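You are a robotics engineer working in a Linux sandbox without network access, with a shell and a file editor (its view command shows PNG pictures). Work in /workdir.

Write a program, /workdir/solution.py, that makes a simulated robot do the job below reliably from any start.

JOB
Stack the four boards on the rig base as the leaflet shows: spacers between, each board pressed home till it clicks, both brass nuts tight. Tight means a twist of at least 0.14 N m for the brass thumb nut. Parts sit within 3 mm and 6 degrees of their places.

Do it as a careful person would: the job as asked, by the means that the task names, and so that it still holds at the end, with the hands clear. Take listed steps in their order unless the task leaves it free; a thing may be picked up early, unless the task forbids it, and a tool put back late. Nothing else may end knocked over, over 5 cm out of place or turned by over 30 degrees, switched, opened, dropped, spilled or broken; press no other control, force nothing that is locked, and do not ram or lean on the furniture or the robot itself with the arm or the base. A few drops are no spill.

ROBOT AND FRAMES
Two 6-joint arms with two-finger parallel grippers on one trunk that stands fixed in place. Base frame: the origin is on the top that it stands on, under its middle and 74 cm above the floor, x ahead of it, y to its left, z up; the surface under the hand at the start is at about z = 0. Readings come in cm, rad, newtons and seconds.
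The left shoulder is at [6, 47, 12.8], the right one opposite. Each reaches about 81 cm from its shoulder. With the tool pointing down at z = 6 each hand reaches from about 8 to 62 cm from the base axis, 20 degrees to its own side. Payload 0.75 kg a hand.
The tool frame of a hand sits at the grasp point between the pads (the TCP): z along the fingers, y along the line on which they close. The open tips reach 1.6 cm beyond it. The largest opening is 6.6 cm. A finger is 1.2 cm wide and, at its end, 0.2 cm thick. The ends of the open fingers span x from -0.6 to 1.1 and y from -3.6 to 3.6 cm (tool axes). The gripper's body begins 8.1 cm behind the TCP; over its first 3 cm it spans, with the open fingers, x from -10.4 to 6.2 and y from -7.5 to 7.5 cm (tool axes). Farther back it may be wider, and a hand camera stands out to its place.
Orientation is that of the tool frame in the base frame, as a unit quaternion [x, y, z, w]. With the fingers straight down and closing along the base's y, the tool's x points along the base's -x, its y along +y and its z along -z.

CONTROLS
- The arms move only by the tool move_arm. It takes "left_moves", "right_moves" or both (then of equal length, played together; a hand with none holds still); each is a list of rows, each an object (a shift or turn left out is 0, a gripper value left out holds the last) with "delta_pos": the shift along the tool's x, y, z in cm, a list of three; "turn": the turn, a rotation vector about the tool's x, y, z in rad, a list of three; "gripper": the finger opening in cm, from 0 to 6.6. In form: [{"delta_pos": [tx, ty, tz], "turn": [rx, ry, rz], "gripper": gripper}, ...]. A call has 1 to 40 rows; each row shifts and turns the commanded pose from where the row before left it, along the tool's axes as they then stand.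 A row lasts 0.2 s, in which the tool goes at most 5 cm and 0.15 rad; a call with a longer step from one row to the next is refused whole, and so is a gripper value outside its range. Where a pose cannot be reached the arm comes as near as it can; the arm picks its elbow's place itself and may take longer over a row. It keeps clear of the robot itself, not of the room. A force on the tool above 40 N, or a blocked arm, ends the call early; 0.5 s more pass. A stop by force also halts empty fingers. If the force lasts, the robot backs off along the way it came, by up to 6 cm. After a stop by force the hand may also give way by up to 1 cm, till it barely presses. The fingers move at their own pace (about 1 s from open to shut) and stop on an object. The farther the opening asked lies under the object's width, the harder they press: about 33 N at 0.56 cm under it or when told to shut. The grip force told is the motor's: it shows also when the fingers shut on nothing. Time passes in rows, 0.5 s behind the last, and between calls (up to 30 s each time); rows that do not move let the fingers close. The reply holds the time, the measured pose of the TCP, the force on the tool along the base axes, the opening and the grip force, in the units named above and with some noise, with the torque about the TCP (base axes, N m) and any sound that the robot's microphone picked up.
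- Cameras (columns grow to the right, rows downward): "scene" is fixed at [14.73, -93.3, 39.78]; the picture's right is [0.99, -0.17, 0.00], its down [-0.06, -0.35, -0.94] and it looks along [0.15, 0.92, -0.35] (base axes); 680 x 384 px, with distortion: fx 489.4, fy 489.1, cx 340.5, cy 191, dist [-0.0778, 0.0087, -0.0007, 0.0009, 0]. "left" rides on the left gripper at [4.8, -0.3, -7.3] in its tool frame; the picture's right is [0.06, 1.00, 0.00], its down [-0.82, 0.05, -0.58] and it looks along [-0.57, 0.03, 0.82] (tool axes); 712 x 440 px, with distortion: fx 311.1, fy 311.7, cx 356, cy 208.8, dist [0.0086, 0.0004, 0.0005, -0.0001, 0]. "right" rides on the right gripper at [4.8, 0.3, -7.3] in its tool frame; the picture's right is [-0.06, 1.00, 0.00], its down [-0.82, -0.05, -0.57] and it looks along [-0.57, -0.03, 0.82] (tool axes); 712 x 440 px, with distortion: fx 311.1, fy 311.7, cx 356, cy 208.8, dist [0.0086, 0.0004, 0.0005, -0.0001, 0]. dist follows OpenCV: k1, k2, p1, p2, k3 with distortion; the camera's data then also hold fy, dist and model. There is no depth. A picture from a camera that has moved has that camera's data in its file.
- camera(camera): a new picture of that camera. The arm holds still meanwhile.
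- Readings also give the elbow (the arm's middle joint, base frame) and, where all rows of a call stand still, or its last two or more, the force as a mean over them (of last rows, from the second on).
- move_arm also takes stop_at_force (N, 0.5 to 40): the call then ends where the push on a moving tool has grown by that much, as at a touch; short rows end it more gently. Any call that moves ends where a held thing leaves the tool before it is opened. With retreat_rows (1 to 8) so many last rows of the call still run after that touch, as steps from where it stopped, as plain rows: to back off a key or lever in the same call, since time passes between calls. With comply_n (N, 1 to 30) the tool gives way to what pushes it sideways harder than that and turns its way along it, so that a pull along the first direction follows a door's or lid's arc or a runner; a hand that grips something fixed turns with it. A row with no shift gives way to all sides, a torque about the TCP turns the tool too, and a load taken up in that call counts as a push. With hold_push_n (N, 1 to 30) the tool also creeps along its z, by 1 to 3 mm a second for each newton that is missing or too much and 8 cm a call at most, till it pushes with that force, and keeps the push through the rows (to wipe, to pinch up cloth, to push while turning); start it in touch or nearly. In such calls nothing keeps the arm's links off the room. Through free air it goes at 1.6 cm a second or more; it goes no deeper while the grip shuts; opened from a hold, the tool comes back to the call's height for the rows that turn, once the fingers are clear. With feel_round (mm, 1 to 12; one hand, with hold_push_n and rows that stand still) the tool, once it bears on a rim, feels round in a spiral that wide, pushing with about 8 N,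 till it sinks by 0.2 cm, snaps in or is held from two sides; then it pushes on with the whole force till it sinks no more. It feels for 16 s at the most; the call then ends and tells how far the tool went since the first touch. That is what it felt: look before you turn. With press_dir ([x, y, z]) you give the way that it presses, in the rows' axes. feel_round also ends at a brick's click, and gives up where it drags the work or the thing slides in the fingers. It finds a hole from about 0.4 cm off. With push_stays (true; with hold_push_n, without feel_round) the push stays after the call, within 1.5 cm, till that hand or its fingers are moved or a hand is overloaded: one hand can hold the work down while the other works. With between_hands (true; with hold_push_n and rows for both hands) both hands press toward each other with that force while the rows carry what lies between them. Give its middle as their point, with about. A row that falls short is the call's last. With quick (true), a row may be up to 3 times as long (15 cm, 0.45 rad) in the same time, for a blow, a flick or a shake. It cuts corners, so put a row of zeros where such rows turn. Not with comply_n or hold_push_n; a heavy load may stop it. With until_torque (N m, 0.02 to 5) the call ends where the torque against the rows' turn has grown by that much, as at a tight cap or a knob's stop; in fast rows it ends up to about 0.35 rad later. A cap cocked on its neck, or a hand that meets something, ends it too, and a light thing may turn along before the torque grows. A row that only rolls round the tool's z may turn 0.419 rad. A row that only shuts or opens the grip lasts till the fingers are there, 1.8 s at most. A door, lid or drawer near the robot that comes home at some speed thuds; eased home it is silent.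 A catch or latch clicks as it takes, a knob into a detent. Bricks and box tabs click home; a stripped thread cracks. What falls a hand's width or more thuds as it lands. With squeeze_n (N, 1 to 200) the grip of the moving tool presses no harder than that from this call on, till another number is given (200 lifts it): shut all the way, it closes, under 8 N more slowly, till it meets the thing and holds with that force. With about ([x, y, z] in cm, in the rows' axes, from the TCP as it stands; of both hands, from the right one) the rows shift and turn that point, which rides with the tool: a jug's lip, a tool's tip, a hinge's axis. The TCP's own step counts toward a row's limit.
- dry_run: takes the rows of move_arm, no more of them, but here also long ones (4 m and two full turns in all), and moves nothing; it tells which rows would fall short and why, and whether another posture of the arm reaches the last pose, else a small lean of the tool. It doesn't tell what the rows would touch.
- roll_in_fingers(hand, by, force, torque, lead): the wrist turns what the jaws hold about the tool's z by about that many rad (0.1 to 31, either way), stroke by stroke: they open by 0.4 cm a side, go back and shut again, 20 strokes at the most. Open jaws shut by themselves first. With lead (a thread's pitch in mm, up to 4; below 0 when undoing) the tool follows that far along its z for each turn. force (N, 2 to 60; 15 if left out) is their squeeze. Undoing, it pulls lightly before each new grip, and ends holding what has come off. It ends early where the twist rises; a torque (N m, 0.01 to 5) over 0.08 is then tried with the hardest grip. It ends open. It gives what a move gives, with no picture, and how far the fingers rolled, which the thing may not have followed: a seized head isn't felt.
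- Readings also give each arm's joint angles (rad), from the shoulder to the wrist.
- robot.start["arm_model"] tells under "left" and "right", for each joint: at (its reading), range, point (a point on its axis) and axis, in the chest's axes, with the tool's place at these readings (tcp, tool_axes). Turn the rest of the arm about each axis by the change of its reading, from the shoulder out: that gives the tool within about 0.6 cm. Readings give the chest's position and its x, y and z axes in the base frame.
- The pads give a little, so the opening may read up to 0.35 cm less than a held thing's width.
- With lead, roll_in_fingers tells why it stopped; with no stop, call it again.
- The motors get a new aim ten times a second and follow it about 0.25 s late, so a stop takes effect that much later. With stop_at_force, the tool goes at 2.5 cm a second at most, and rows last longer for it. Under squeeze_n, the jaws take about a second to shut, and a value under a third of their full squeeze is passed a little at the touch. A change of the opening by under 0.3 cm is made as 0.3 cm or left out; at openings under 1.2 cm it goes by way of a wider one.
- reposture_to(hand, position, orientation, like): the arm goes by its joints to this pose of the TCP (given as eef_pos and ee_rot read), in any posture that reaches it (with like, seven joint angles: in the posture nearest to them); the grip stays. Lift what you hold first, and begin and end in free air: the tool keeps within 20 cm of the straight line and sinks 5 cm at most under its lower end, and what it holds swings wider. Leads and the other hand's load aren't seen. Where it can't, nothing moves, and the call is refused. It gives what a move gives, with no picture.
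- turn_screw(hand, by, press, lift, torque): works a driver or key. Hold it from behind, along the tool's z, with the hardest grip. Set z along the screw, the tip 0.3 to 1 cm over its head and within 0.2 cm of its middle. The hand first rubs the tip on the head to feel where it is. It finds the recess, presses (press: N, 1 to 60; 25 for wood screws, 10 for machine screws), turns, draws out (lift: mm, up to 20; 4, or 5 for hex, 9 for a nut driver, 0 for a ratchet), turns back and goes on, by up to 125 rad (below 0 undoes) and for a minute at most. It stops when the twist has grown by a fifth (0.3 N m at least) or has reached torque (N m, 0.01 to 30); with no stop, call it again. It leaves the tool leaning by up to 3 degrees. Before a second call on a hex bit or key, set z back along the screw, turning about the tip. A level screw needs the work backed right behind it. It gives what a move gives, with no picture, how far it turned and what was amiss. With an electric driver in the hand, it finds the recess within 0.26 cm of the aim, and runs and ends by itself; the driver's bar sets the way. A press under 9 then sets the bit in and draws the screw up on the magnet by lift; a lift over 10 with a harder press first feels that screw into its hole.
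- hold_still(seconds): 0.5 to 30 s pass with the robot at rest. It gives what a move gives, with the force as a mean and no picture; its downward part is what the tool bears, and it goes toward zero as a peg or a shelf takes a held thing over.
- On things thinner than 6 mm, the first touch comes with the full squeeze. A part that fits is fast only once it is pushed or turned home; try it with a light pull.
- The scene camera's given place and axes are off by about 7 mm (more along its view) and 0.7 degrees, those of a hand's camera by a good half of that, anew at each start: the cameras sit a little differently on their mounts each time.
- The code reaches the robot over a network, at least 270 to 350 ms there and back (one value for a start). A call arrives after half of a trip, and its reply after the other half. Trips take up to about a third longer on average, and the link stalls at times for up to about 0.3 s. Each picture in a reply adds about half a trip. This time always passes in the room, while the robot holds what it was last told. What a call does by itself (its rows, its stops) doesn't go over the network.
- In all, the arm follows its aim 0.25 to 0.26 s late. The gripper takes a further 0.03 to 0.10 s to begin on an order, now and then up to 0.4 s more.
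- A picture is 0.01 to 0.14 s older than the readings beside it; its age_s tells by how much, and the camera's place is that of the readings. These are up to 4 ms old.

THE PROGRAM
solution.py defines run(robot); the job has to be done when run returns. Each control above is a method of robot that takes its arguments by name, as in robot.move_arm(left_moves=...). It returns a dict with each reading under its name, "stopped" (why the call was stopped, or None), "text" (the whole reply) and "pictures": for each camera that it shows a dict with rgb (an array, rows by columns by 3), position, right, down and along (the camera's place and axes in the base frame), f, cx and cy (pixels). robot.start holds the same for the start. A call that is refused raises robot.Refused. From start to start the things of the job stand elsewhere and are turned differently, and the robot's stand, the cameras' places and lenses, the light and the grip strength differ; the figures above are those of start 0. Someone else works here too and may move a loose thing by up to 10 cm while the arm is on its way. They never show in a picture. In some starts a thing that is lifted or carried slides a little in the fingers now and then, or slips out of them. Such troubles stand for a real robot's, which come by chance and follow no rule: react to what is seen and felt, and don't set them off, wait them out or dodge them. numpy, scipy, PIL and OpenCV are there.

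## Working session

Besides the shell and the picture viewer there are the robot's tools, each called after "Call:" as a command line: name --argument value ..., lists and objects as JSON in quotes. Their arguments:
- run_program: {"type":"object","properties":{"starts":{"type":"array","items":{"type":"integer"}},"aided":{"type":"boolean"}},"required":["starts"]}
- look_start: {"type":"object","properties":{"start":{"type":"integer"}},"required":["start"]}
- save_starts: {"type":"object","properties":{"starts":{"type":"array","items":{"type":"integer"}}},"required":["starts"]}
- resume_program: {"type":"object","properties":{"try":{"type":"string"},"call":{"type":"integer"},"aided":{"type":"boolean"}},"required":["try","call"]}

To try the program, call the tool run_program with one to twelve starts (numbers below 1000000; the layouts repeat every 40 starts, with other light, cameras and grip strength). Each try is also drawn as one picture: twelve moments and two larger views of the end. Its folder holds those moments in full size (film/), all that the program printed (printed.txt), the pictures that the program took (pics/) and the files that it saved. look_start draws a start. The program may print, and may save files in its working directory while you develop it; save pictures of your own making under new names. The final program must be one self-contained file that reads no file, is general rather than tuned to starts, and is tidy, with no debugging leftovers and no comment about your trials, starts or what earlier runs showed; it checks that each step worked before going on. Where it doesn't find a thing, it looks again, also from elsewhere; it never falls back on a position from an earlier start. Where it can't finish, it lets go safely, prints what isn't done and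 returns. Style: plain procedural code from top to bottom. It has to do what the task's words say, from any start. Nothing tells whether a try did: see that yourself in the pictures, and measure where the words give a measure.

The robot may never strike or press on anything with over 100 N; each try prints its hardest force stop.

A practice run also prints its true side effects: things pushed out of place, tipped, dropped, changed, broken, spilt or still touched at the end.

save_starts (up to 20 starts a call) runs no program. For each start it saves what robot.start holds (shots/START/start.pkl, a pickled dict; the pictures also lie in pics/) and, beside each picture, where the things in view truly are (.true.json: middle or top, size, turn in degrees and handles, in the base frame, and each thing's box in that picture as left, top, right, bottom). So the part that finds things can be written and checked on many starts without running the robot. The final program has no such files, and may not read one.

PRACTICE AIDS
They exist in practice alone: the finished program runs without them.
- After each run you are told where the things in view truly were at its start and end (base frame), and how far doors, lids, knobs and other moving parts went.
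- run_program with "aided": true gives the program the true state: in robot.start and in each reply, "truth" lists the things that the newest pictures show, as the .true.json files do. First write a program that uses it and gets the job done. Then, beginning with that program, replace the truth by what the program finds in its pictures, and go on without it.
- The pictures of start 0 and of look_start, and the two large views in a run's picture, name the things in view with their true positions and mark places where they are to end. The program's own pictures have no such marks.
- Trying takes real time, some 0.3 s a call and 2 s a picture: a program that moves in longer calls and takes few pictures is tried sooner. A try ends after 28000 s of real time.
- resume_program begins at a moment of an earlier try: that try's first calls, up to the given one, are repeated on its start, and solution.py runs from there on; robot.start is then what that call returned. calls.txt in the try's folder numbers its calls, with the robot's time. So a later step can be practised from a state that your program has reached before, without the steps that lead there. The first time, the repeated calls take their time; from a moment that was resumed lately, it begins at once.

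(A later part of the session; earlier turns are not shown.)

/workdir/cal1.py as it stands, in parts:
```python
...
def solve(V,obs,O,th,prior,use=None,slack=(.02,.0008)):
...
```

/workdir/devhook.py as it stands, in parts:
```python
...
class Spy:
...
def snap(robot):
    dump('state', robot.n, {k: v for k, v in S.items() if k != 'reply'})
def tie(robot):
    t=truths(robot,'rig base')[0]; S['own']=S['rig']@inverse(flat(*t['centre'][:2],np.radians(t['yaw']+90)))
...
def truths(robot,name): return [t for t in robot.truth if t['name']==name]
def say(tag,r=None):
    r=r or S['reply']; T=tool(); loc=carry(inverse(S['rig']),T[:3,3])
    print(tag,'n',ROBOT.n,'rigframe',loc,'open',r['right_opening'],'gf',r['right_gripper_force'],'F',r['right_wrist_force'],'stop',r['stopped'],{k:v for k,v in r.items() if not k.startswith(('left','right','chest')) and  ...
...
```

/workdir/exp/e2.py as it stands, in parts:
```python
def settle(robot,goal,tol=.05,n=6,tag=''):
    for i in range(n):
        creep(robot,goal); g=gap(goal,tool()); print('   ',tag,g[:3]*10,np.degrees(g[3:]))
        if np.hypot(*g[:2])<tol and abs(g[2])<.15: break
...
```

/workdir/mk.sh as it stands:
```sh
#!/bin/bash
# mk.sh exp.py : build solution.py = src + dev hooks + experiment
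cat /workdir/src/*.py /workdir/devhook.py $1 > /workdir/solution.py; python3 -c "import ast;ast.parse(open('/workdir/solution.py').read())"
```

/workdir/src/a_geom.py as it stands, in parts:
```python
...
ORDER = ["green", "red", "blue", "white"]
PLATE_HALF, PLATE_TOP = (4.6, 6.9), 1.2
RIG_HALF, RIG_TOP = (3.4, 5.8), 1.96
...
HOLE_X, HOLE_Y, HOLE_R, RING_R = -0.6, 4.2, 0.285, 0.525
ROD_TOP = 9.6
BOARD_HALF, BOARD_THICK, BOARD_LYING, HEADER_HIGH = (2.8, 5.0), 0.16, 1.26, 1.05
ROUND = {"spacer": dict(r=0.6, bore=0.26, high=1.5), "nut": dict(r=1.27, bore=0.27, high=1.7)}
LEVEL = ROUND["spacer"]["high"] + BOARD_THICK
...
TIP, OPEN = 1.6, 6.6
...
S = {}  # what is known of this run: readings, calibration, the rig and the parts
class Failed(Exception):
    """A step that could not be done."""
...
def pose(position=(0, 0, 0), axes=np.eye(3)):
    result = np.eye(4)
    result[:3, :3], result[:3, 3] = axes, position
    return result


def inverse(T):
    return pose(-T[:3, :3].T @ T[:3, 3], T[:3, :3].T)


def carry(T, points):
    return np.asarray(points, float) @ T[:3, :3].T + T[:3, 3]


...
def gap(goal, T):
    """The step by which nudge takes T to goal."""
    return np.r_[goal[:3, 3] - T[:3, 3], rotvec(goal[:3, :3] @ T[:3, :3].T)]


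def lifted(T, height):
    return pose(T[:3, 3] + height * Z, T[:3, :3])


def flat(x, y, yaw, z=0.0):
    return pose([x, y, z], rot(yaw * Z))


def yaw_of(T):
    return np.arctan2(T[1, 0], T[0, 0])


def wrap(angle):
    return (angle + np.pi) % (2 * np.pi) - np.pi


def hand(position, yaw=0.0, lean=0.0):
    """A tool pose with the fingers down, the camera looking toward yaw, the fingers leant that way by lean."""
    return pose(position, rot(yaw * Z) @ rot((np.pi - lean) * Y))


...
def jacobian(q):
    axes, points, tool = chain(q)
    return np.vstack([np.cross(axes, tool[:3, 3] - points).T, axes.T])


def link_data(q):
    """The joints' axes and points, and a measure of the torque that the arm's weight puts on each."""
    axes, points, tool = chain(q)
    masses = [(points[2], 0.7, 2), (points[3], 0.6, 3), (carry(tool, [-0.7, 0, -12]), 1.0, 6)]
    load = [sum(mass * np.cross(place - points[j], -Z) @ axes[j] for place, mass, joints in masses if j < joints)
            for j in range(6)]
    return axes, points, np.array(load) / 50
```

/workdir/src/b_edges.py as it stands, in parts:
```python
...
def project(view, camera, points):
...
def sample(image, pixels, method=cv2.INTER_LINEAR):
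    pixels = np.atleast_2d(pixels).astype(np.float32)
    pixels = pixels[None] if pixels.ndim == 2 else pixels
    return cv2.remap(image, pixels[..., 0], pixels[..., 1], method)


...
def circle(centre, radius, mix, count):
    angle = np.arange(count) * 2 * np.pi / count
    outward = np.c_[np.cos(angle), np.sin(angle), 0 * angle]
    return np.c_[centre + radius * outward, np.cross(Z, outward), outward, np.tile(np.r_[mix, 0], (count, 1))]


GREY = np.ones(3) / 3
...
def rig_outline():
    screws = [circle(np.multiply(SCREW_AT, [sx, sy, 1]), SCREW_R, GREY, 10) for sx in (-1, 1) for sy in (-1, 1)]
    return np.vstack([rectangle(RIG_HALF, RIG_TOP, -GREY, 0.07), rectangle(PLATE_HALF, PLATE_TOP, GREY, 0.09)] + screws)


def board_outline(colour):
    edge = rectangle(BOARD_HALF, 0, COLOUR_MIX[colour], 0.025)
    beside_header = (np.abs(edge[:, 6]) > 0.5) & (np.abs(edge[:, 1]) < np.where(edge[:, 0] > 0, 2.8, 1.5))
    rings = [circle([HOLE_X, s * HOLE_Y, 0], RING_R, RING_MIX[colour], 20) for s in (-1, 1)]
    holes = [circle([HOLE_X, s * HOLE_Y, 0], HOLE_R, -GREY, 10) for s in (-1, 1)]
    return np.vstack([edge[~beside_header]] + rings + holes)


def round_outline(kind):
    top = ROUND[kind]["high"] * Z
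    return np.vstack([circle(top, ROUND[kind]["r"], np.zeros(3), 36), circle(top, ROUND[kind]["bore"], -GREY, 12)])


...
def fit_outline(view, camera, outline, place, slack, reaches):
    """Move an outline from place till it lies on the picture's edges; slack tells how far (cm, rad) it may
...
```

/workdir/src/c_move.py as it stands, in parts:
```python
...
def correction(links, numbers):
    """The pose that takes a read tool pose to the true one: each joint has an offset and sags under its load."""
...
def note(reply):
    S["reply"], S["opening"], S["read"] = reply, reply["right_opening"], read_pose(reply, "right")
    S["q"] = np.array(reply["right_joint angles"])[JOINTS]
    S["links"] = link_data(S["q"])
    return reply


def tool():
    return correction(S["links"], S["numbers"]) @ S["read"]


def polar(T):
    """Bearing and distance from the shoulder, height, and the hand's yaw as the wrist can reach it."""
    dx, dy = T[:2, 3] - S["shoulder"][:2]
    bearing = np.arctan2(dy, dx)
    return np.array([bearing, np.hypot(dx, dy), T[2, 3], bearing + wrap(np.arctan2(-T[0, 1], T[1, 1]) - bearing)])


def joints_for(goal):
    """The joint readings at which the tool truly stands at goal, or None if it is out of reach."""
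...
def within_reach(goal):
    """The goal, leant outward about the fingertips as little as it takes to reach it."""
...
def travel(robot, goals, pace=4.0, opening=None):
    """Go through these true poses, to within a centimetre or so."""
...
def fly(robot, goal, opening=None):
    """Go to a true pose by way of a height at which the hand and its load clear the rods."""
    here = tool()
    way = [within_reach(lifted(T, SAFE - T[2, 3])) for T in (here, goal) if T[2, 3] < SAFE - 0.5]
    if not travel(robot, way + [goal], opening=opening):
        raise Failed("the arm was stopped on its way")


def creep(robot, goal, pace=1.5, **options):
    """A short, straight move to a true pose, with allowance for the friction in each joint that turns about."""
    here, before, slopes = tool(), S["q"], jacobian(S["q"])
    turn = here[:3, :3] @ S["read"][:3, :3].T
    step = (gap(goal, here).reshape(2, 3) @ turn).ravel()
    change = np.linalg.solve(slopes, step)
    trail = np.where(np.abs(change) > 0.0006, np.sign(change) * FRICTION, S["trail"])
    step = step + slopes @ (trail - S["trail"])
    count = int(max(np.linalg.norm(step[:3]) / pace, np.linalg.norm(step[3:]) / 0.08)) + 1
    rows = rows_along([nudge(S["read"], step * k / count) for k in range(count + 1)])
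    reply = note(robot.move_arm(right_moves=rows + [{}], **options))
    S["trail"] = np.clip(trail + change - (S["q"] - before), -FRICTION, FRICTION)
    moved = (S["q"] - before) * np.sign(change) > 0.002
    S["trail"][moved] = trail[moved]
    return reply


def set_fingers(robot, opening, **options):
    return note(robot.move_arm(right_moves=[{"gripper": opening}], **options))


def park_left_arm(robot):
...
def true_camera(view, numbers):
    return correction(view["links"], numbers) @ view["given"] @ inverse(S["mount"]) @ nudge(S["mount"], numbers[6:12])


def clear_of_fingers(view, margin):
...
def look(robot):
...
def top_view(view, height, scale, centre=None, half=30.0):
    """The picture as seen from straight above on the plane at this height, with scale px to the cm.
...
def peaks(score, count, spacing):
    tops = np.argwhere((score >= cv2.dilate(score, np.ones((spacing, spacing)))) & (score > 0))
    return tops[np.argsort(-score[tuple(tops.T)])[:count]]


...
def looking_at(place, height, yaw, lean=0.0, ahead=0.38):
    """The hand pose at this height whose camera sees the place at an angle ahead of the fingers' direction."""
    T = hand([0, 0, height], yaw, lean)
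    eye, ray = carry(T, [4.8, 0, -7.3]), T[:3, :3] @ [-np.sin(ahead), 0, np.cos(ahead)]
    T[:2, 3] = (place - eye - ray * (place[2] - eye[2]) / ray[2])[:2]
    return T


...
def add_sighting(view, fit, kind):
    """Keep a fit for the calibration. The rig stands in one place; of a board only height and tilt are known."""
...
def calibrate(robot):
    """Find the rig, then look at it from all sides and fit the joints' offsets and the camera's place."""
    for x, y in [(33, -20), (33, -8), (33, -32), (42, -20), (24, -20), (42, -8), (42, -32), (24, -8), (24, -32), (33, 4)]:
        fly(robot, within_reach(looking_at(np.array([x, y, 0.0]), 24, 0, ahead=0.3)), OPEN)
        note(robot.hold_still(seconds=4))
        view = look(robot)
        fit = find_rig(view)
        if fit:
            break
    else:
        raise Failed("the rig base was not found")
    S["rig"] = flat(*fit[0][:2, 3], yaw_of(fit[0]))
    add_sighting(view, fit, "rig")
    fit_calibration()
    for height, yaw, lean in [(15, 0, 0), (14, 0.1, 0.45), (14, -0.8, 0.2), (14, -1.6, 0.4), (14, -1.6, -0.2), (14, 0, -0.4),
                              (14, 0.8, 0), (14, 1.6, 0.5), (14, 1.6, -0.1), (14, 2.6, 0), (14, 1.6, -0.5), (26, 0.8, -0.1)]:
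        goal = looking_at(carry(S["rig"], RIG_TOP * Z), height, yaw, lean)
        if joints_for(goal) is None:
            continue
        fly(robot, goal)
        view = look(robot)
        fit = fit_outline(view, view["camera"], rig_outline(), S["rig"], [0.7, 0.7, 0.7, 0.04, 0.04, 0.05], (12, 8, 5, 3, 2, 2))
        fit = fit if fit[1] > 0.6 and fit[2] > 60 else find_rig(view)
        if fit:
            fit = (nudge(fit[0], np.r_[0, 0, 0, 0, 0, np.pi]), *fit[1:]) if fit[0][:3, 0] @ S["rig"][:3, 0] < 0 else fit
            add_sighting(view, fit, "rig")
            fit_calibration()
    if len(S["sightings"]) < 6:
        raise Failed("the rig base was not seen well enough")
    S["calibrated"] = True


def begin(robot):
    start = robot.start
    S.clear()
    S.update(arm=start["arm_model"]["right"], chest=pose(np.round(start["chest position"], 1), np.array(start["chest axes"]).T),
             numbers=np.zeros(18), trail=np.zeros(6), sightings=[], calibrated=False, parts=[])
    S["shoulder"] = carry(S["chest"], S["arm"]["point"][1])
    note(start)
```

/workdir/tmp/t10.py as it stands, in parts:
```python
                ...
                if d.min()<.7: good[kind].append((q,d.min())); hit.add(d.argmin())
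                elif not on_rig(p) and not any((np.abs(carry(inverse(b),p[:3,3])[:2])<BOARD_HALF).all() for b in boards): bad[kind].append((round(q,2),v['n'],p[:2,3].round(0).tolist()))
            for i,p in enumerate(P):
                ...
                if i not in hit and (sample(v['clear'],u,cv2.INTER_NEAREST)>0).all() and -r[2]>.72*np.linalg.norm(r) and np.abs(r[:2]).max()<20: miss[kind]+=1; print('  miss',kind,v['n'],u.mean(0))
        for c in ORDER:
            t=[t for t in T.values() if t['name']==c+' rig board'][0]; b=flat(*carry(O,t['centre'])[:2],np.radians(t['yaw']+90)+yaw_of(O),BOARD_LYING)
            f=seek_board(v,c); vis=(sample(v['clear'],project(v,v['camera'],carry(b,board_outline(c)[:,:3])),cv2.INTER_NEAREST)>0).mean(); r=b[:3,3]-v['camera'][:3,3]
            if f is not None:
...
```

View /workdir/tmp/m1.png

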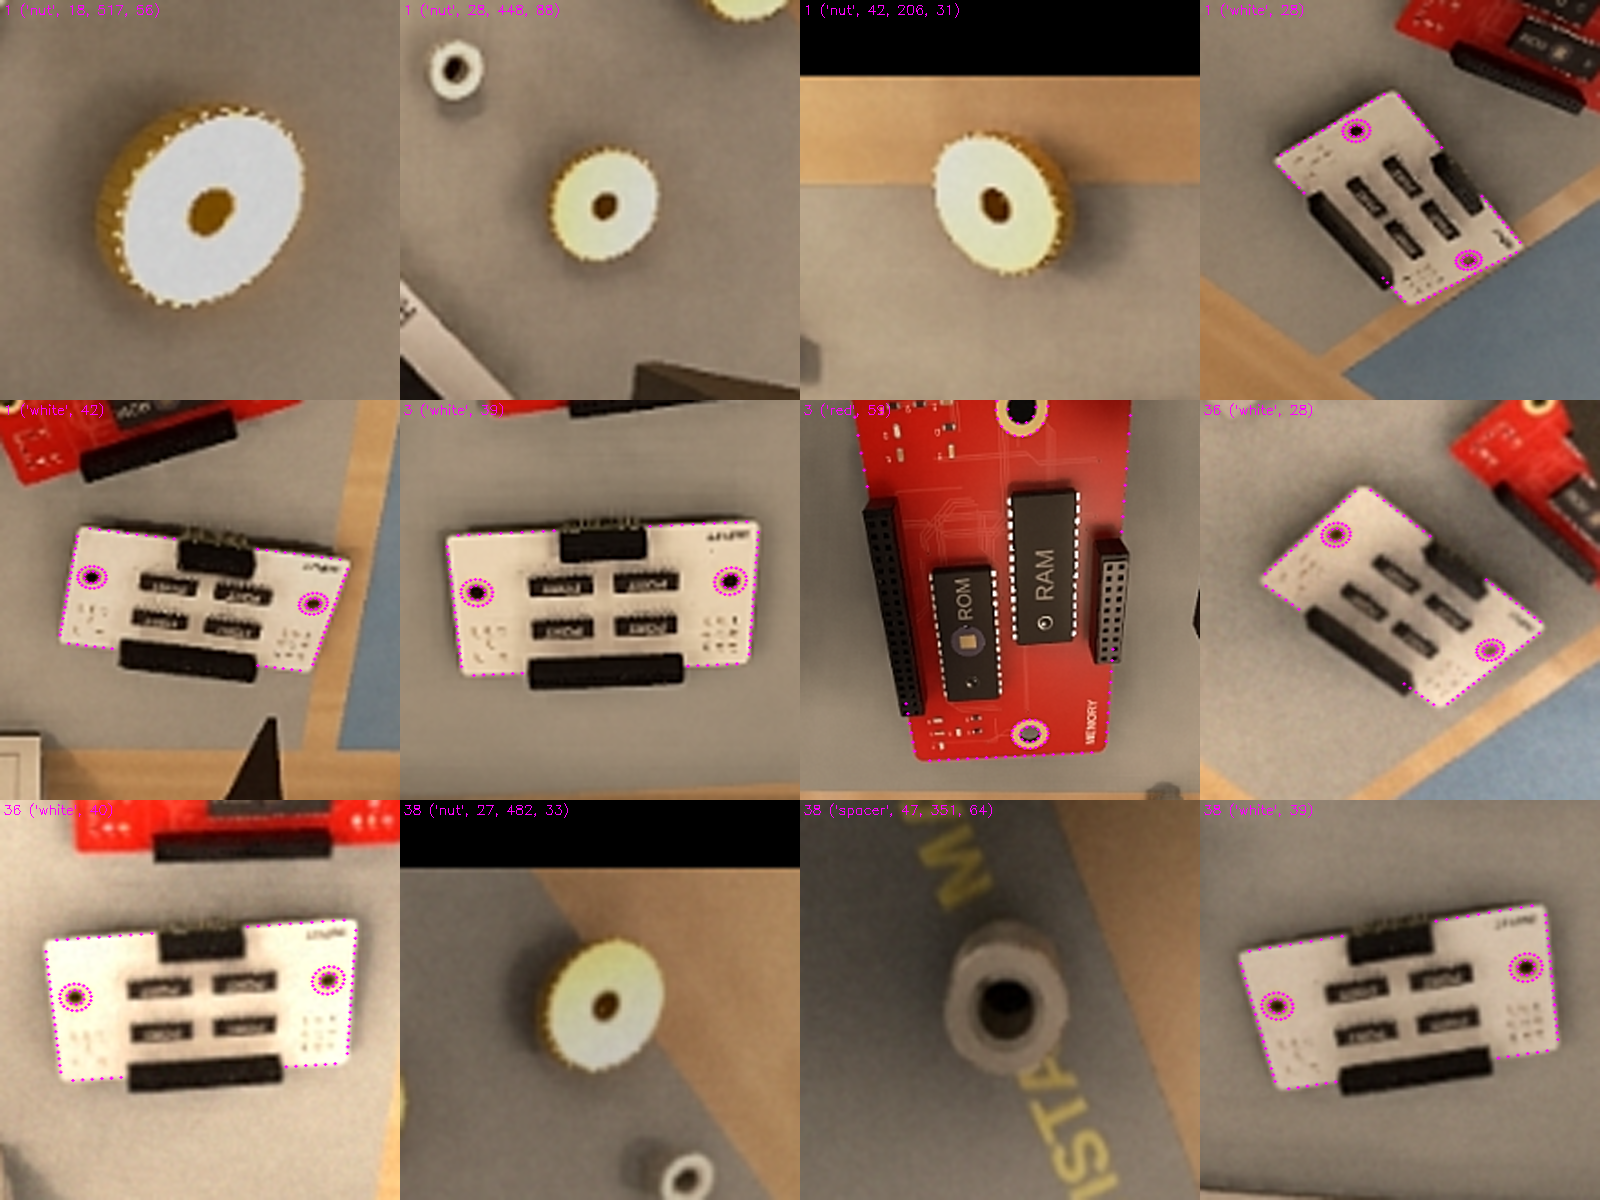

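```bash
cd /workdir; cat > src/d_find.py <<'E'


# ---------------------------------------------------------------- finding the loose parts

def round_about(image, radius):
    """The image as seen from each pixel in eight directions, radius px away."""
    shifts = [np.float32([[1, 0, radius * np.cos(a)], [0, 1, radius * np.sin(a)]]) for a in np.arange(8) * np.pi / 4]
    return np.stack([cv2.warpAffine(image, shift, image.shape[1::-1], borderMode=cv2.BORDER_REPLICATE) for shift in shifts])


def seek_holes(view, height, centre, half):
    """The x and y of the darkest small holes at this height, and how dark each is against its rim."""
    scale = 10
    image, valid, corner = top_view(view, height, scale, centre, half)
    image = cv2.GaussianBlur(np.log(image[..., :2].mean(2) + 12), (0, 0), 1.0)
    depth = (round_about(image, 0.44 * scale).min(0) - image) * cv2.erode(valid.astype(np.uint8), np.ones((11, 11)))
    tops = peaks(depth - 0.08, 70, scale + 1)
    return corner + tops / scale, depth[tuple(tops.T)]


def colours_at(view, points):
    pixels = project(view, view["camera"], points)
    return sample(view["rgb"], pixels)[0][sample(view["clear"], pixels, cv2.INTER_NEAREST)[0] > 0]


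def seek_round(view, kind, centre=None, half=26.0):
    """Spacers or nuts that stand on the table: a list of (pose, how well it fits)."""
    size, found = ROUND[kind], []
    for (x, y), depth in zip(*seek_holes(view, size["high"], centre, half)):
        face, beyond = (np.log(12 + colours_at(view, circle([x, y, size["high"]], size["r"] + d, GREY, 12)[:, :3]))
                        for d in (-0.17, 0.2))
        if min(len(face), len(beyond)) < 12:
            continue
        golden, paler = np.median(face[:, 0] - face[:, 2]), np.sort((face - beyond)[:, 2])
        if kind == "spacer":
            rim = 2 * paler[5] * (golden < 0.55)
        else:
            rim = np.sort(np.linalg.norm(face - beyond, axis=1))[3] * (golden > 0.6 or paler[3] > 0.15) * (np.ptp(face[:, 1]) < 1.3)
        if rim > 0.08:
            place, share, _, _ = fit_outline(view, view["camera"], round_outline(kind), flat(x, y, 0),
                                             [0.2, 0.2, 0, 0, 0, 0], (3, 2, 1.5))
            if share > 0.45:
                found.append((place, share * np.sqrt(min(depth, 4 * rim) * min(depth, rim))))
    return found


def colour_of(view, board):
    """The colour of a board at this pose, or None if its face there is not of one colour."""
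    spots = colours_at(view, carry(board, [[x, y, 0] for x in (-1.6, 0.3, 2.4) for y in (-4.6, -3.4, 3.4, 4.6)]))
    names = ["white" if rgb.min() > 0.55 * rgb.max() else ["red", "green", "blue"][rgb.argmax()] for rgb in spots if rgb.max() > 35]
    return next((name for name in ORDER if names.count(name) >= 7), None)


def seek_boards(view, centre=None, half=26.0):
    """The boards that lie on the table, found by their two holes: a fit for each colour in view."""
    holes, fits = seek_holes(view, BOARD_LYING, centre, half)[0], {}
    for a, b in np.argwhere(np.abs(np.linalg.norm(holes[:, None] - holes, axis=2) - 2 * HOLE_Y) < 0.25):
        dx, dy = holes[b] - holes[a]
        place = flat(*(holes[a] + holes[b]) / 2, np.arctan2(-dx, dy), BOARD_LYING) @ pose(-HOLE_X * X)
        colour = None if on_rig(place) else colour_of(view, place)
        if colour:
            fit = fit_outline(view, view["camera"], board_outline(colour), place, [0.2, 0.2, 0.15, 0.01, 0.01, 0.03], (5, 3, 2, 2))
            if fit[1] > 0.75 and fit[2] > max(70, fits[colour][2] if colour in fits else 0):
                fits[colour] = fit
    return fits


def on_rig(place):
    return (np.abs(carry(inverse(S["rig"]), place[:3, 3])[:2]) < PLATE_HALF).all()
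E
sed -i 's/        for c in ORDER:/        FB=seek_boards(v)\n        for c in ORDER:/; s/f=seek_board(v,c)/f=FB.get(c)/; s/bad\[kind\].append((round(q,2)/bad[kind].append((round(float(q),2)/' tmp/t10.py; python3 tmp/t10.py cal,survey,hover,board 1 3 36 38
```

```text
  miss white 28 1.0
1 s/view 0.4 bbbbbbbbgggggrrrrrrrrwwww
  spacer 55 miss 0 q [0.62 0.71 0.86] err [0.07 0.2 ] bad [(0.13, 32, [56.0, -34.0]), (0.13, 30, [57.0, -34.0]), (0.11, 30, [62.0, -35.0]), (0.09, 30, [59.0, -34.0]), (0.09, 16, [56.0, -36.0]), (0.05, 28, [53.0, -15.0])] 6
  nut 20 miss 0 q [0.35 0.61 0.74] err [0.06 0.09] bad [(0.18, 32, [57.0, -43.0]), (0.1, 30, [59.0, -34.0])] 2
  miss nut 9 [231.89  65.66]
  miss nut 53 [357.21  64.1 ]
3 s/view 0.57 bbbggggrrrrrwwwwww
  spacer 44 miss 0 q [0.67 0.71 0.95] err [0.06 0.14] bad [(0.22, 31, [59.0, -29.0]), (0.16, 31, [59.0, -26.0]), (0.14, 41, [57.0, -1.0]), (0.12, 29, [57.0, -28.0]), (0.11, 27, [51.0, -21.0]), (0.1, 31, [58.0, -35.0])] 18
  nut 16 miss 2 q [0.28 0.51 0.73] err [0.05 0.12] bad [(0.08, 41, [58.0, -25.0]), (0.07, 43, [66.0, -18.0])] 2
  miss blue 16 0.93
36 s/view 0.42 bbbbbbbggggggrrrrrrrwwwwwwww
  spacer 43 miss 0 q [0.46 0.54 0.67] err [0.07 0.16] bad [(0.15, 30, [49.0, -36.0]), (0.12, 30, [48.0, -37.0]), (0.11, 32, [49.0, -36.0]), (0.1, 26, [51.0, -15.0]), (0.09, 32, [50.0, -36.0]), (0.09, 30, [50.0, -36.0])] 14
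  nut 16 miss 0 q [0.28 0.44 0.7 ] err [0.07 0.11] bad [] 0
  miss blue 5 0.82
  miss white 31 0.86
  miss nut 35 [462.43 111.25]
  miss nut 53 [359.54  68.95]
38 s/view 0.48 bbbbggggrrrrwwwwwww
  spacer 46 miss 0 q [0.53 0.68 0.87] err [0.04 0.11] bad [(0.12, 25, [48.0, -22.0]), (0.09, 33, [49.0, -21.0]), (0.09, 27, [49.0, -21.0]), (0.09, 15, [48.0, -22.0]), (0.09, 13, [48.0, -23.0]), (0.08, 43, [47.0, -23.0])] 12
  nut 13 miss 2 q [0.48 0.62 0.7 ] err [0.04 0.13] bad [(0.19, 33, [47.0, -35.0])] 1
```

```bash
cd /workdir; sed -i 's/ \* (np.ptp(face\[:, 1\]) < 1.3)//; s/(round_about(image, 0.44 \* scale).min(0) - image)/(np.sort(round_about(image, 0.44 * scale), 0)[:3].mean(0) - image)/' src/d_find.py; python3 tmp/t10.py cal,survey,hover,board 1 3 36 38 9 14 19 27 2>&1 | cut -c1-220
```

```text
  miss white 28 1.0
1 s/view 0.59 bbbbbbbbgggggrrrrrrrrwwww
  spacer 56 miss 0 q [0.5  0.71 0.87] err [0.07 0.2 ] bad [(0.14, 32, [56.0, -34.0]), (0.14, 30, [57.0, -34.0]), (0.14, 16, [56.0, -36.0]), (0.1, 30, [60.0, -34.0]), (0.1, 30, [59.0, -34.0]), (0.09, 14, [34.0, -31.0])] 7
  nut 20 miss 0 q [0.37 0.57 0.72] err [0.06 0.11] bad [(0.19, 32, [57.0, -43.0]), (0.16, 32, [57.0, -49.0]), (0.1, 30, [59.0, -34.0]), (0.08, 38, [30.0, -4.0]), (0.08, 22, [37.0, -10.0])] 5
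  miss nut 9 [231.89  65.66]
3 s/view 0.68 bbbggggrrrrrwwwwww
  spacer 44 miss 0 q [0.67 0.74 0.97] err [0.06 0.14] bad [(0.25, 31, [59.0, -29.0]), (0.21, 31, [52.0, -21.0]), (0.19, 27, [51.0, -21.0]), (0.18, 31, [53.0, -20.0]), (0.17, 31, [59.0, -26.0]), (0.15, 3, [51.0, -22.0])] 
  nut 17 miss 1 q [0.29 0.51 0.72] err [0.05 0.12] bad [(0.21, 3, [51.0, -37.0]), (0.19, 3, [52.0, -31.0]), (0.18, 31, [51.0, -29.0]), (0.1, 41, [58.0, -25.0]), (0.08, 43, [66.0, -18.0])] 5
  miss blue 6 1.0
  miss blue 16 0.93
36 s/view 0.73 bbbbbbggggggrrrrrrrwwwwwwww
  spacer 43 miss 0 q [0.47 0.55 0.67] err [0.07 0.16] bad [(0.18, 30, [49.0, -36.0]), (0.17, 30, [49.0, -37.0]), (0.15, 30, [50.0, -37.0]), (0.15, 30, [48.0, -37.0]), (0.14, 32, [49.0, -37.0]), (0.14, 30, [49.0, -36.0])]
  nut 16 miss 0 q [0.29 0.44 0.7 ] err [0.07 0.11] bad [(0.04, 59, [24.0, 5.0])] 1
  miss blue 5 0.82
  miss white 31 0.86
  miss nut 35 [462.43 111.25]
38 s/view 0.62 bbbbggggrrrrwwwwwww
  spacer 46 miss 0 q [0.57 0.68 0.88] err [0.04 0.11] bad [(0.16, 43, [48.0, -24.0]), (0.14, 25, [48.0, -22.0]), (0.12, 43, [49.0, -28.0]), (0.11, 27, [49.0, -21.0]), (0.1, 43, [47.0, -23.0]), (0.1, 15, [48.0, -22.0])] 8
  nut 14 miss 1 q [0.49 0.53 0.7 ] err [0.04 0.13] bad [(0.21, 33, [47.0, -35.0])] 1
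  miss spacer 3 [180.38  66.99]
  miss spacer 3 [351.53  56.85]
  miss nut 3 [277.92  33.25]
  miss red 3 0.95
  miss blue 3 0.94
  miss spacer 5 [97.38 38.3 ]
  miss red 5 0.94
  WRONG blue 5 [-0.35  0.95 -0.1   0.01  0.01  0.02] (np.float64(0.953125), 122)
  miss nut 9 [198.19  91.14]
9 s/view 0.52 bbgw
  spacer 33 miss 3 q [0.71 0.81 0.93] err [0.11 0.36] bad [(1.39, 3, [27.0, -19.0]), (0.98, 5, [35.0, -31.0]), (0.94, 3, [35.0, -31.0]), (0.85, 3, [44.0, -31.0]), (0.71, 3, [27.0, -34.0]), (0.62, 5, [28.0, -35.0])] 10
  nut 7 miss 2 q [0.52 0.54 0.76] err [0.04 0.38] bad [(0.12, 27, [59.0, -40.0])] 1
14 s/view 0.76 bbbbbbggrrrrrrww
  spacer 39 miss 0 q [0.53 0.73 0.85] err [0.08 0.17] bad [(0.17, 30, [54.0, -26.0]), (0.17, 30, [52.0, -26.0]), (0.17, 16, [57.0, -32.0]), (0.14, 16, [52.0, -27.0]), (0.13, 36, [38.0, -43.0]), (0.13, 32, [53.0, -26.0])]
  nut 15 miss 0 q [0.28 0.53 0.73] err [0.07 0.12] bad [(0.21, 32, [51.0, -41.0]), (0.11, 18, [52.0, -36.0])] 2
  miss spacer 4 [454.02  62.52]
  miss spacer 4 [335.28 136.8 ]
  miss spacer 4 [159.88  39.14]
  WRONG green 4 [-2.86  0.26 -0.35  0.01  0.01  0.02] (np.float64(0.8333333333333334), 95)
  miss red 4 1.0
  WRONG blue 4 [-2.64  0.1  -0.11 -0.    0.01  0.01] (np.float64(0.90625), 116)
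  miss spacer 6 [371.74  57.59]
  miss red 6 0.93
  miss spacer 8 [376.06  42.89]
19 s/view 0.56 bg
  spacer 12 miss 5 q [0.65 0.68 0.8 ] err [0.17 0.3 ] bad [(1.03, 6, [33.0, -23.0]), (0.94, 4, [32.0, -23.0]), (0.91, 8, [28.0, -12.0]), (0.88, 4, [26.0, -12.0]), (0.75, 8, [34.0, -23.0]), (0.41, 4, [39.0, -23.0])] 8
  nut 3 miss 0 q [0.64 0.67 0.78] err [0.16 0.19] bad [(0.24, 4, [31.0, 0.0]), (0.2, 6, [31.0, -0.0]), (0.14, 4, [53.0, -26.0])] 3
  miss spacer 4 [327.55  58.89]
  miss nut 4 [507.22  25.  ]
  miss nut 4 [450.93  37.54]
  WRONG green 4 [-1.46  1.22 -0.58  0.02  0.02  0.05] (np.float64(0.9375), 120)
  miss red 4 1.0
  WRONG blue 4 [-0.93  0.51 -0.28  0.01  0.01  0.05] (np.float64(0.9921875), 127)
  WRONG red 6 [-1.28 -0.38  0.07 -0.   -0.    0.07] (np.float64(0.9915254237288136), 117)
27 s/view 0.62 bgrrrw
  spacer 13 miss 1 q [0.49 0.57 0.73] err [0.13 0.7 ] bad [(0.9, 4, [27.0, -23.0]), (0.79, 4, [43.0, -21.0]), (0.63, 6, [29.0, -24.0]), (0.14, 20, [57.0, -13.0])] 4
  nut 5 miss 2 q [0.24 0.31 0.79] err [0.15 0.45] bad [(0.24, 4, [32.0, 1.0])] 1
```

```bash
cd /workdir; python3 - <<'E'
p='/workdir/src/c_move.py'; s=open(p).read()
s=s.replace('''    here, before, slopes = tool(), S["q"], jacobian(S["q"])
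    turn = here[:3, :3] @ S["read"][:3, :3].T
    step = (gap(goal, here).reshape(2, 3) @ turn).ravel()
    change''','''    before, slopes = S["q"], jacobian(S["q"])
    ahead = link_data(before + np.clip(np.linalg.solve(slopes, gap(goal, tool())), -0.4, 0.4))
    step = gap(inverse(correction(ahead, S["numbers"])) @ goal, S["read"])
    change''')
s=s.replace('''def set_fingers(''','''def settle(robot, goal, within, tries=5):
    """Creep to a true pose till the hand is that near to it sideways."""
    for _ in range(tries):
        creep(robot, goal)
        miss = gap(goal, tool())
        if np.hypot(*miss[:2]) < within and abs(miss[2]) < 0.2:
            return True
    return False


def press_down(robot, force, rows=3, **options):
    """Sink straight down till the hand pushes with this force."""
    return note(robot.move_arm(right_moves=[{}] * rows, hold_push_n=force, press_dir=(-S["read"][2, :3]).tolist(), **options))


def set_fingers(''')
s=s.replace('''    S["calibrated"] = True
''','''    S["calibrated"] = True
    for view in views:
        view["camera"] = true_camera(view, S["numbers"])
        view["clear"] = clear_of_fingers(view, 5)
    return views
''')
s=s.replace('''    S["rig"] = flat(*fit[0][:2, 3], yaw_of(fit[0]))
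    add_sighting''','''    S["rig"], views = flat(*fit[0][:2, 3], yaw_of(fit[0])), [view]
    add_sighting''')
s=s.replace('''        view = look(robot)
        fit = fit_outline(view, view["camera"], rig_outline(), S["rig"], [0.7''','''        view = look(robot)
        views.append(view)
        fit = fit_outline(view, view["camera"], rig_outline(), S["rig"], [0.7''')
s=s.replace("calibrated=False, parts=[])","calibrated=False, parts=[], level=0)")
open(p,'w').write(s)
p='/workdir/src/a_geom.py'; s=open(p).read()
s=s.replace('''ROUND = {"spacer": dict(r=0.6, bore=0.26, high=1.5), "nut": dict(r=1.27, bore=0.27, high=1.7)}''','''ROUND = {"spacer": dict(r=0.6, bore=0.26, high=1.5, hem=0.0), "nut": dict(r=1.27, bore=0.27, high=1.7, hem=0.8)}''')
open(p,'w').write(s)
E
cat >> src/d_find.py <<'E'


def note_parts(view, centre=None, half=26.0):
    """Enter what this picture shows on the table in the list of loose parts, and give those entries."""
    seen = [dict(kind=colour, place=flat(*fit[0][:2, 3], yaw_of(fit[0]), BOARD_LYING), score=1.0, fit=fit)
            for colour, fit in seek_boards(view, centre, half).items() if colour not in ORDER[:S["level"]]]
    S["parts"] = [part for part in S["parts"] if part["kind"] not in [board["kind"] for board in seen]] + seen
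    for kind in ROUND:
        for place, score in seek_round(view, kind, centre, half):
            if score > (0.27 if centre is None else 0.12) and not on_rig(place):
                seen.append(dict(kind=kind, place=place, score=score))
                S["parts"] = [part for part in S["parts"] if part["kind"] != kind or apart(part, place) > 0.5] + seen[-1:]
    covers = [part for part in S["parts"] if part["kind"] != "spacer"]
    S["parts"] = [part for part in S["parts"] if part["kind"] in ORDER or
                  all(apart(cover, part["place"]) > 0 for cover in covers if cover["kind"] != part["kind"])]
    return [part for part in seen if any(part is kept for kept in S["parts"])]


def apart(part, place):
    """How far a place lies outside a part's footprint."""
    x, y, _ = np.abs(carry(inverse(part["place"]), place[:3, 3]))
    if part["kind"] in ROUND:
        return np.hypot(x, y) - ROUND[part["kind"]]["r"]
    half = PLATE_HALF if part["kind"] == "rig" else BOARD_HALF
    return max(x - half[0], y - half[1])


def survey(robot, wanted):
    """Look over the table till so many of each kind are known."""
    for x, y in [(24, -34), (24, -8), (15, -30), (15, -8), (33, -4), (33, -36), (41, -6), (41, -36),
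                 (22, -52), (32, -54), (24, 8), (14, 6), (34, 6), (8, -20), (42, -50)]:
        if all(sum(part["kind"] == kind for part in S["parts"]) >= count for kind, count in wanted.items()):
            return
        fly(robot, within_reach(looking_at(np.array([x, y, 1.5]), 24, 0, ahead=0.17)), OPEN)
        note_parts(look(robot))
E
cat > src/e_job.py <<'E'


# ---------------------------------------------------------------- picking up

def grip_of(kind):
    """Where a part is taken: a point in the tool's frame, the same in the part's, and the fingers' opening."""
    if kind == "spacer":
        return np.array([0.35, 0, 0.95]), 1.0 * Z, 2.5
    if kind == "nut":
        return np.array([0, 0, 0.95]), 1.25 * Z, 3.8
    return np.array([0.4, 0, 0.9]), -0.08 * Z, OPEN


def grasp_pose(part, yaw, lean):
    in_tool, in_part, _ = grip_of(part["kind"])
    return hand(carry(part["place"], in_part), yaw, lean) @ pose(-in_tool)


def finger_room(part, yaw):
    """How far the open fingers stay from the part's neighbours."""
    others = [other for other in S["parts"] if other is not part] + [dict(kind="rig", place=S["rig"])]
    reach = grip_of(part["kind"])[2] / 2
    spots = [flat(*part["place"][:2, 3], yaw) @ pose([x, s * (reach + y), 0]) for s in (-1, 1) for x in (-0.8, 0.8) for y in (0, 0.9)]
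    return min(apart(other, spot) for other in others for spot in spots)


def choose_grasp(part):
    """The hand's yaw and lean for a part: upright if it can reach, and clear of the neighbours."""
    bearing = polar(part["place"])[0]
    if part["kind"] in ROUND:
        yaws = bearing + np.arange(-1.6, 1.61, 0.2)
    else:
        yaws = yaw_of(part["place"]) + np.array([1, -1]) * np.pi / 2
    crowding = [8 * max(0, 0.7 - finger_room(part, yaw)) + 0.2 * abs(wrap(yaw - bearing)) for yaw in yaws]
    options = [(cost + 6 * abs(lean), yaw, lean) for cost, yaw in zip(crowding, yaws) for lean in np.arange(-0.3, 0.71, 0.1)]
    for _, yaw, lean in sorted(options):
        grasp = grasp_pose(part, yaw, lean)
        if all(joints_for(lifted(grasp, height)) is not None for height in (0, 2.5)):
            return yaw, lean
    raise Failed(f"the {part['kind']} lies out of reach")


def next_part(robot, kind):
    survey(robot, {kind: 1})
    known = [part for part in S["parts"] if part["kind"] == kind]
    if not known:
        raise Failed(f"no {kind} was found")
    boards = [part for part in S["parts"] if part["kind"] in ORDER]
    return min(known, key=lambda part: (part["score"] < 0.4, min([apart(board, part["place"]) for board in boards], default=0)))


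def forget(part):
    S["parts"] = [other for other in S["parts"] if other is not part]


def width_of(kind):
    return 2 * (ROUND[kind]["r"] if kind in ROUND else BOARD_HALF[0])


def holds(kind):
    return -0.45 < S["opening"] - width_of(kind) < 0.2


def pick(robot, kind):
    """Take a part of this kind from the table. Gives its pose in the tool's frame."""
    for _ in range(8):
        part = next_part(robot, kind)
        yaw, lean = choose_grasp(part)
        centre, opening = carry(part["place"], grip_of(kind)[1]), grip_of(kind)[2]
        height, ahead = (7.0, 0.2) if kind in ROUND else (8.0, 0.42)
        fly(robot, within_reach(looking_at(centre, height, yaw, lean, ahead)), opening)
        view = look(robot)
        forget(part)
        near = [other for other in note_parts(view, centre, 12) if other["kind"] == kind and apart(other, part["place"]) < 0]
        if not near:
            continue
        part = near[0]
        if kind in ORDER:
            add_sighting(view, part["fit"], "board")
            yaw, lean = choose_grasp(part)
        grasp = grasp_pose(part, yaw, lean)
        above = lifted(grasp, 1.6 if kind in ROUND else 2.2)
        travel(robot, [lifted(above, 0.3)])
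        settle(robot, above, 0.1)
        creep(robot, grasp, 0.8, stop_at_force=25)
        if np.linalg.norm(gap(grasp, tool())[:2]) > 0.12:
            creep(robot, grasp)
        set_fingers(robot, 0)
        if holds(kind):
            forget(part)
            held = inverse(tool()) @ (flat(*part["place"][:2, 3], yaw) if kind in ROUND else part["place"])
            held[1, 3] = 0
            creep(robot, lifted(tool(), 2.5))
            return held
        set_fingers(robot, opening)
        creep(robot, above)
    raise Failed(f"the {kind} could not be picked up")


# ---------------------------------------------------------------- the rig and the load, seen together

def hide(view, corners):
    cv2.fillConvexPoly(view["clear"], cv2.convexHull(project(view, view["camera"], corners).astype(np.int32)), 0)


def box(half, low, high):
    return np.array([[x * half[0], y * half[1], z] for x in (-1, 1) for y in (-1, 1) for z in (low, high)])


def track_rig(view, kind=None, held=None):
    """Fit the rig anew, for it is light and shifts. Tells whether it was seen."""
    view = dict(view, clear=view["clear"].copy())
    if S["level"]:
        hide(view, carry(S["rig"], box(np.add(BOARD_HALF, 0.1), RIG_TOP + LEVEL - 0.3, RIG_TOP + S["level"] * LEVEL + 0.5)))
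    if kind:
        size = ROUND.get(kind)
        hull = box([size["r"]] * 2, 0, size["high"]) if size else box(np.add(BOARD_HALF, 0.15), -1.2, HEADER_HIGH)
        hide(view, carry(view["tool"] @ held, hull))
    fits = [fit_outline(view, view["camera"], rig_outline(), S["rig"], [0.5, 0.5, 0.1, 0, 0, 0.06], reaches)
            for reaches in ((4, 3, 2, 2), (14, 9, 6, 4, 3, 2, 2))]
    place, share, count, _ = max(fits, key=lambda fit: fit[2])
    S["rigfit"] = (share, count, gap(place, S["rig"]))
    if share > 0.6 and count > 30:
        S["rig"] = place
    return share > 0.6 and count > 30


def track_load(view, kind, held):
    """Fit the held part anew, for it may slide in the fingers. Gives its pose in the tool's frame."""
    camera = inverse(view["tool"]) @ view["camera"]
    if kind in ORDER:
        place, share, count, _ = fit_outline(view, camera, board_outline(kind), held, [0.5, 0.1, 0.3, 0.04, 0.15, 0.04], (14, 9, 6, 4, 3, 2, 2))
    else:
        hem = circle(ROUND[kind]["hem"] * Z, ROUND[kind]["r"], np.zeros(3), 48)
        hem = hem[hem[:, 6:9] @ carry(inverse(held), camera[:3, 3]) > 1.5]
        place, share, count, _ = fit_outline(view, camera, np.vstack([round_outline(kind), hem]), held, [0.05, 0.05, 0.05, 0.01, 0.03, 0], (4, 3, 2, 2))
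    S["loadfit"] = (share, count, gap(place, held))
    return place if share > 0.5 else held
E
cat > exp/e4.py <<'E'
def P(*a): print(*a,flush=True)
def onto(robot,kind,held,target,seat):
    # target: part pose in the rig frame with its underside at the rod tip
    goal=lambda h: S['rig']@lifted(target,h)@inverse(held)
    S['tag']='above'
    if kind in ORDER:
        fly(robot,pose([-12,0,0])@goal(3.5)); v=look(robot); held=track_load(v,kind,held); P(track_rig(v,kind,held),S['rigfit'],S['loadfit'])
    fly(robot,goal(1.5)); v=look(robot); held=track_load(v,kind,held); P(track_rig(v,kind,held) if kind in ROUND else '',S['rigfit'],S['loadfit'],'held',held[:3,3])
    for attempt in range(3):
        creep(robot,goal(.8)); settle(robot,goal(.35),.05); P('aligned',gap(goal(.35),tool())*[10,10,10,57,57,57]); look(robot)
        creep(robot,goal(-.55),.3); g=gap(goal(0),tool()); P('down',g*[10,10,10,57,57,57],S['reply']['right_wrist_force']); S['tag']='in'; look(robot)
        if g[2]>.3: break
        r=press_down(robot,5,feel_round=3); say('feel'); look(robot)
        if gap(goal(0),tool())[2]>.3: break
    return held,goal
def spacer(robot,s):
    S['tag']='pick'; held=pick(robot,'spacer'); say('picked')
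    seat=RIG_TOP+S['level']*LEVEL
    held,goal=onto(robot,'spacer',held,flat(HOLE_X,s*HOLE_Y,0,ROD_TOP),seat)
    creep(robot,goal(seat-ROD_TOP+.1)); P('low',gap(goal(seat-ROD_TOP),tool())*[10,10,10,57,57,57]); v=look(robot); P(track_rig(v,'spacer',held),S['rigfit'])
    set_fingers(robot,2.2); creep(robot,goal(1.5),2.5); v=look(robot); P(track_rig(v),S['rigfit']); snap(robot)
def board(robot,c):
    S['tag']='pick'; held=pick(robot,c); say('picked')
    seat=RIG_TOP+(S['level']+1)*LEVEL
    held,goal=onto(robot,c,held,flat(0,0,0,ROD_TOP+BOARD_THICK),seat)
    if S['level']<3: creep(robot,goal(seat-ROD_TOP+.8)); P('low',gap(goal(seat-ROD_TOP-.16),tool())*[10,10,10,57,57,57]); look(robot)
    for f in (8,15,25):
        press_down(robot,f,6); say(f'press {f}'); P(gap(goal(seat-ROD_TOP-.16),tool())*[10,10,10,57,57,57]); v=look(robot); track_load(v,c,held); P(S['loadfit'],[(t['centre'],t['foot_top_z'],t['tilt']) for t in truths(robot,c+' rig board')])
    set_fingers(robot,OPEN); creep(robot,goal(2.5),2.5); S['level']+=1; v=look(robot); P(track_rig(v),S['rigfit']); snap(robot)
def run(robot):
    global ROBOT
    robot=ROBOT=Spy(robot); begin(robot); park_left_arm(robot)
    S['tag']='cal'
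    for v in calibrate(robot): note_parts(v)
    tie(robot); S['tag']='survey'; survey(robot,dict(spacer=8,nut=2,green=1,red=1,blue=1,white=1)); snap(robot)
    P([(p['kind'],p['place'][:2,3].round(1).tolist()) for p in S['parts']])
    for c in ORDER:
        spacer(robot,-1); spacer(robot,1); board(robot,c)
E
./mk.sh exp/e4.py
```

```text
(no output)
```

Call:
run_program --starts '[0]' --aided true

```text
start 0: the program ran to its end; ended at 589 s after 373 calls; force stops 0; side effects: none; picture: runs/011_start0/film.png
truly, at the start (base frame, cm): nylon spacer middle [17.9, -22.2, 0.8], turned -118.0 degrees; nylon spacer middle [25.3, -23.9, 0.8], turned -116.0 degrees; nylon spacer middle [25.8, -13.7, 0.8], turned -59.0 degrees; nylon spacer middle [16.2, -27.7, 0.8], turned -119.0 degrees; nylon spacer middle [19.0, -18.4, 0.8], turned -109.0 degrees; nylon spacer middle [28.0, -29.1, 0.8], turned -72.0 degrees; nylon spacer middle [21.8, -1.8, 0.8], turned 18.0 degrees; nylon spacer middle [18.7, -34.9, 0.8], turned 158.0 degrees; green rig board middle [42.8, -36.8, 1.1], turned -76.0 degrees; red rig board middle [33.4, -4.6, 1.1], turned -94.0 degrees; blue rig board middle [34.1, -38.7, 1.1], turned -86.0 degrees; white rig board middle [41.9, -7.4, 1.1], turned -92.0 degrees; brass thumb nut middle [27.8, -19.2, 0.9], turned -92.0 degrees; brass thumb nut middle [19.9, -27.4, 0.9], turned -171.0 degrees; thumb nut middle [28.0, 36.2, 11.4], turned -90.0 degrees; cage lid middle [28.0, 29.0, 11.5], turned -90.0 degrees
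truly, at the end (base frame, cm): nylon spacer middle [35.1, -26.1, 6.0], turned 179.0 degrees; nylon spacer middle [35.1, -26.1, 2.6], turned -120.0 degrees; nylon spacer middle [35.0, -26.1, 7.7], turned -161.0 degrees; nylon spacer middle [35.0, -26.1, 4.3], turned -112.0 degrees; green rig board middle [35.6, -21.9, 3.5], turned -90.0 degrees; red rig board middle [35.6, -21.9, 5.2], turned -90.0 degrees; blue rig board middle [35.6, -21.9, 6.9], turned -90.0 degrees; white rig board middle [35.6, -21.9, 8.6], turned -90.0 degrees; brass thumb nut middle [27.8, -19.2, 0.9], turned -92.0 degrees; brass thumb nut middle [19.9, -27.4, 0.9], turned -171.0 degrees; rig base middle [35.6, -21.9, 4.8], turned -90.0 degrees; thumb nut middle [28.0, 36.2, 11.4], turned -90.0 degrees; leaflet middle [59.8, -17.4, 13.3], turned -85.0 degrees; cage lid middle [28.0, 29.0, 11.5], turned -90.0 degrees; card stand middle [27.0, 44.0, 2.2], turned -90.0 degrees; card cage middle [28.0, 29.0, 5.8], turned -90.0 degrees
 stop None {}
True (np.float64(0.9420289855072463), 65, array([ 0.03,  0.01, -0.  , -0.  , -0.  ,  0.  ])) (np.float64(0.5641025641025641), 22, array([-0.11, -0.05, -0.01, -0.  , -0.02, -0.  ])) held [ 0.28 -0.05  1.87]
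aligned [-0.41 -0.35 -0.15  0.18 -0.14 -0.08]
down [-0.48 -0.39  5.7  -0.28 -0.02  0.36] [-0.1, 1.9, 3.8]
low [ 0.27 -0.06 -1.47  0.05 -0.04 -0.13]
True (np.float64(0.9285714285714286), 65, array([-0.01,  0.  , -0.04, -0.  , -0.  , -0.  ]))
True (np.float64(0.9722222222222222), 70, array([-0.01,  0.01,  0.04, -0.  ,  0.  ,  0.  ]))
picked n 324 rigframe [-16.5  -12.67   4.48] open 1.09 gf 32.7 F [0.6, -1.6, -4.6] stop None {}
True (np.float64(0.961038961038961), 74, array([-0.01, -0.02, -0.04,  0.  , -0.  , -0.  ])) (np.float64(0.725), 29, array([-0.13, -0.05,  0.03,  0.  ,  0.  , -0.  ])) held [ 0.22 -0.05  1.98]
aligned [ 0.38  0.23  0.48  0.13  0.12 -0.09]
down [-0.38  0.17  5.13 -0.23 -0.   -0.11] [-0.1, 1.0, 4.0]
low [-0.92 -0.38  0.01  0.22 -0.13 -0.25]
True (np.float64(0.875), 56, array([-0.01,  0.  ,  0.  ,  0.  , -0.  ,  0.  ]))
True (np.float64(0.9642857142857143), 81, array([ 0.  ,  0.01, -0.02,  0.  ,  0.  , -0.  ]))
picked n 351 rigframe [ 6.25 15.07  4.3 ] open 5.51 gf 32.5 F [0.3, -1.2, -5.1] stop None {}
False (0.0, 0, array([0., 0., 0., 0., 0., 0.])) (np.float64(0.6301369863013698), 46, array([-0.2 , -0.07, -0.01, -0.  ,  0.01, -0.  ]))
 (0.0, 0, array([0., 0., 0., 0., 0., 0.])) (np.float64(0.7808219178082192), 57, array([ 0.01,  0.01, -0.02,  0.01, -0.  ,  0.  ])) held [ 0.26 -0.06  0.99]
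aligned [-1.02 -1.32 -0.42 -0.14  0.13  0.24]
down [ 0.01 -0.8   5.23 -0.49  0.28 -0.11] [1.1, 2.3, 4.1]
press 8 n 365 rigframe [-0.04  0.36  9.86] open 5.51 gf 33.6 F [-2.8, -0.6, 8.2] stop None {}
[-0.18 -1.11 -2.63 -0.64  0.44 -0.19]
(np.float64(0.7671232876712328), 56, array([ 0.04, -0.  , -0.02,  0.  , -0.  ,  0.  ])) [([35.6, -22.0, 8.8], [7.6, 10.0], 1)]
press 15 n 367 rigframe [-0.06  0.4   9.68] open 5.51 gf 32.9 F [-1.3, -0.3, 17.2] stop None {'heard': 'snap, snap'}
[-0.01 -1.45 -0.83 -0.64  0.44 -0.2 ]
(np.float64(0.726027397260274), 53, array([ 0.02, -0.  , -0.01, -0.  ,  0.01, -0.  ])) [([35.6, -22.0, 8.6], [7.4, 9.7], 0)]
press 25 n 369 rigframe [-0.06  0.4   9.67] open 5.51 gf 32.3 F [-3.3, -2.4, 27.7] stop None {}
[-0.01 -1.52 -0.71 -0.72  0.53 -0.19]
(np.float64(0.7123287671232876), 52, array([ 0.04, -0.  , -0.03, -0.  ,  0.01,  0.  ])) [([35.6, -21.9, 8.6], [7.4, 9.7], 0)]
False (0.0, 0, array([0., 0., 0., 0., 0., 0.]))
```

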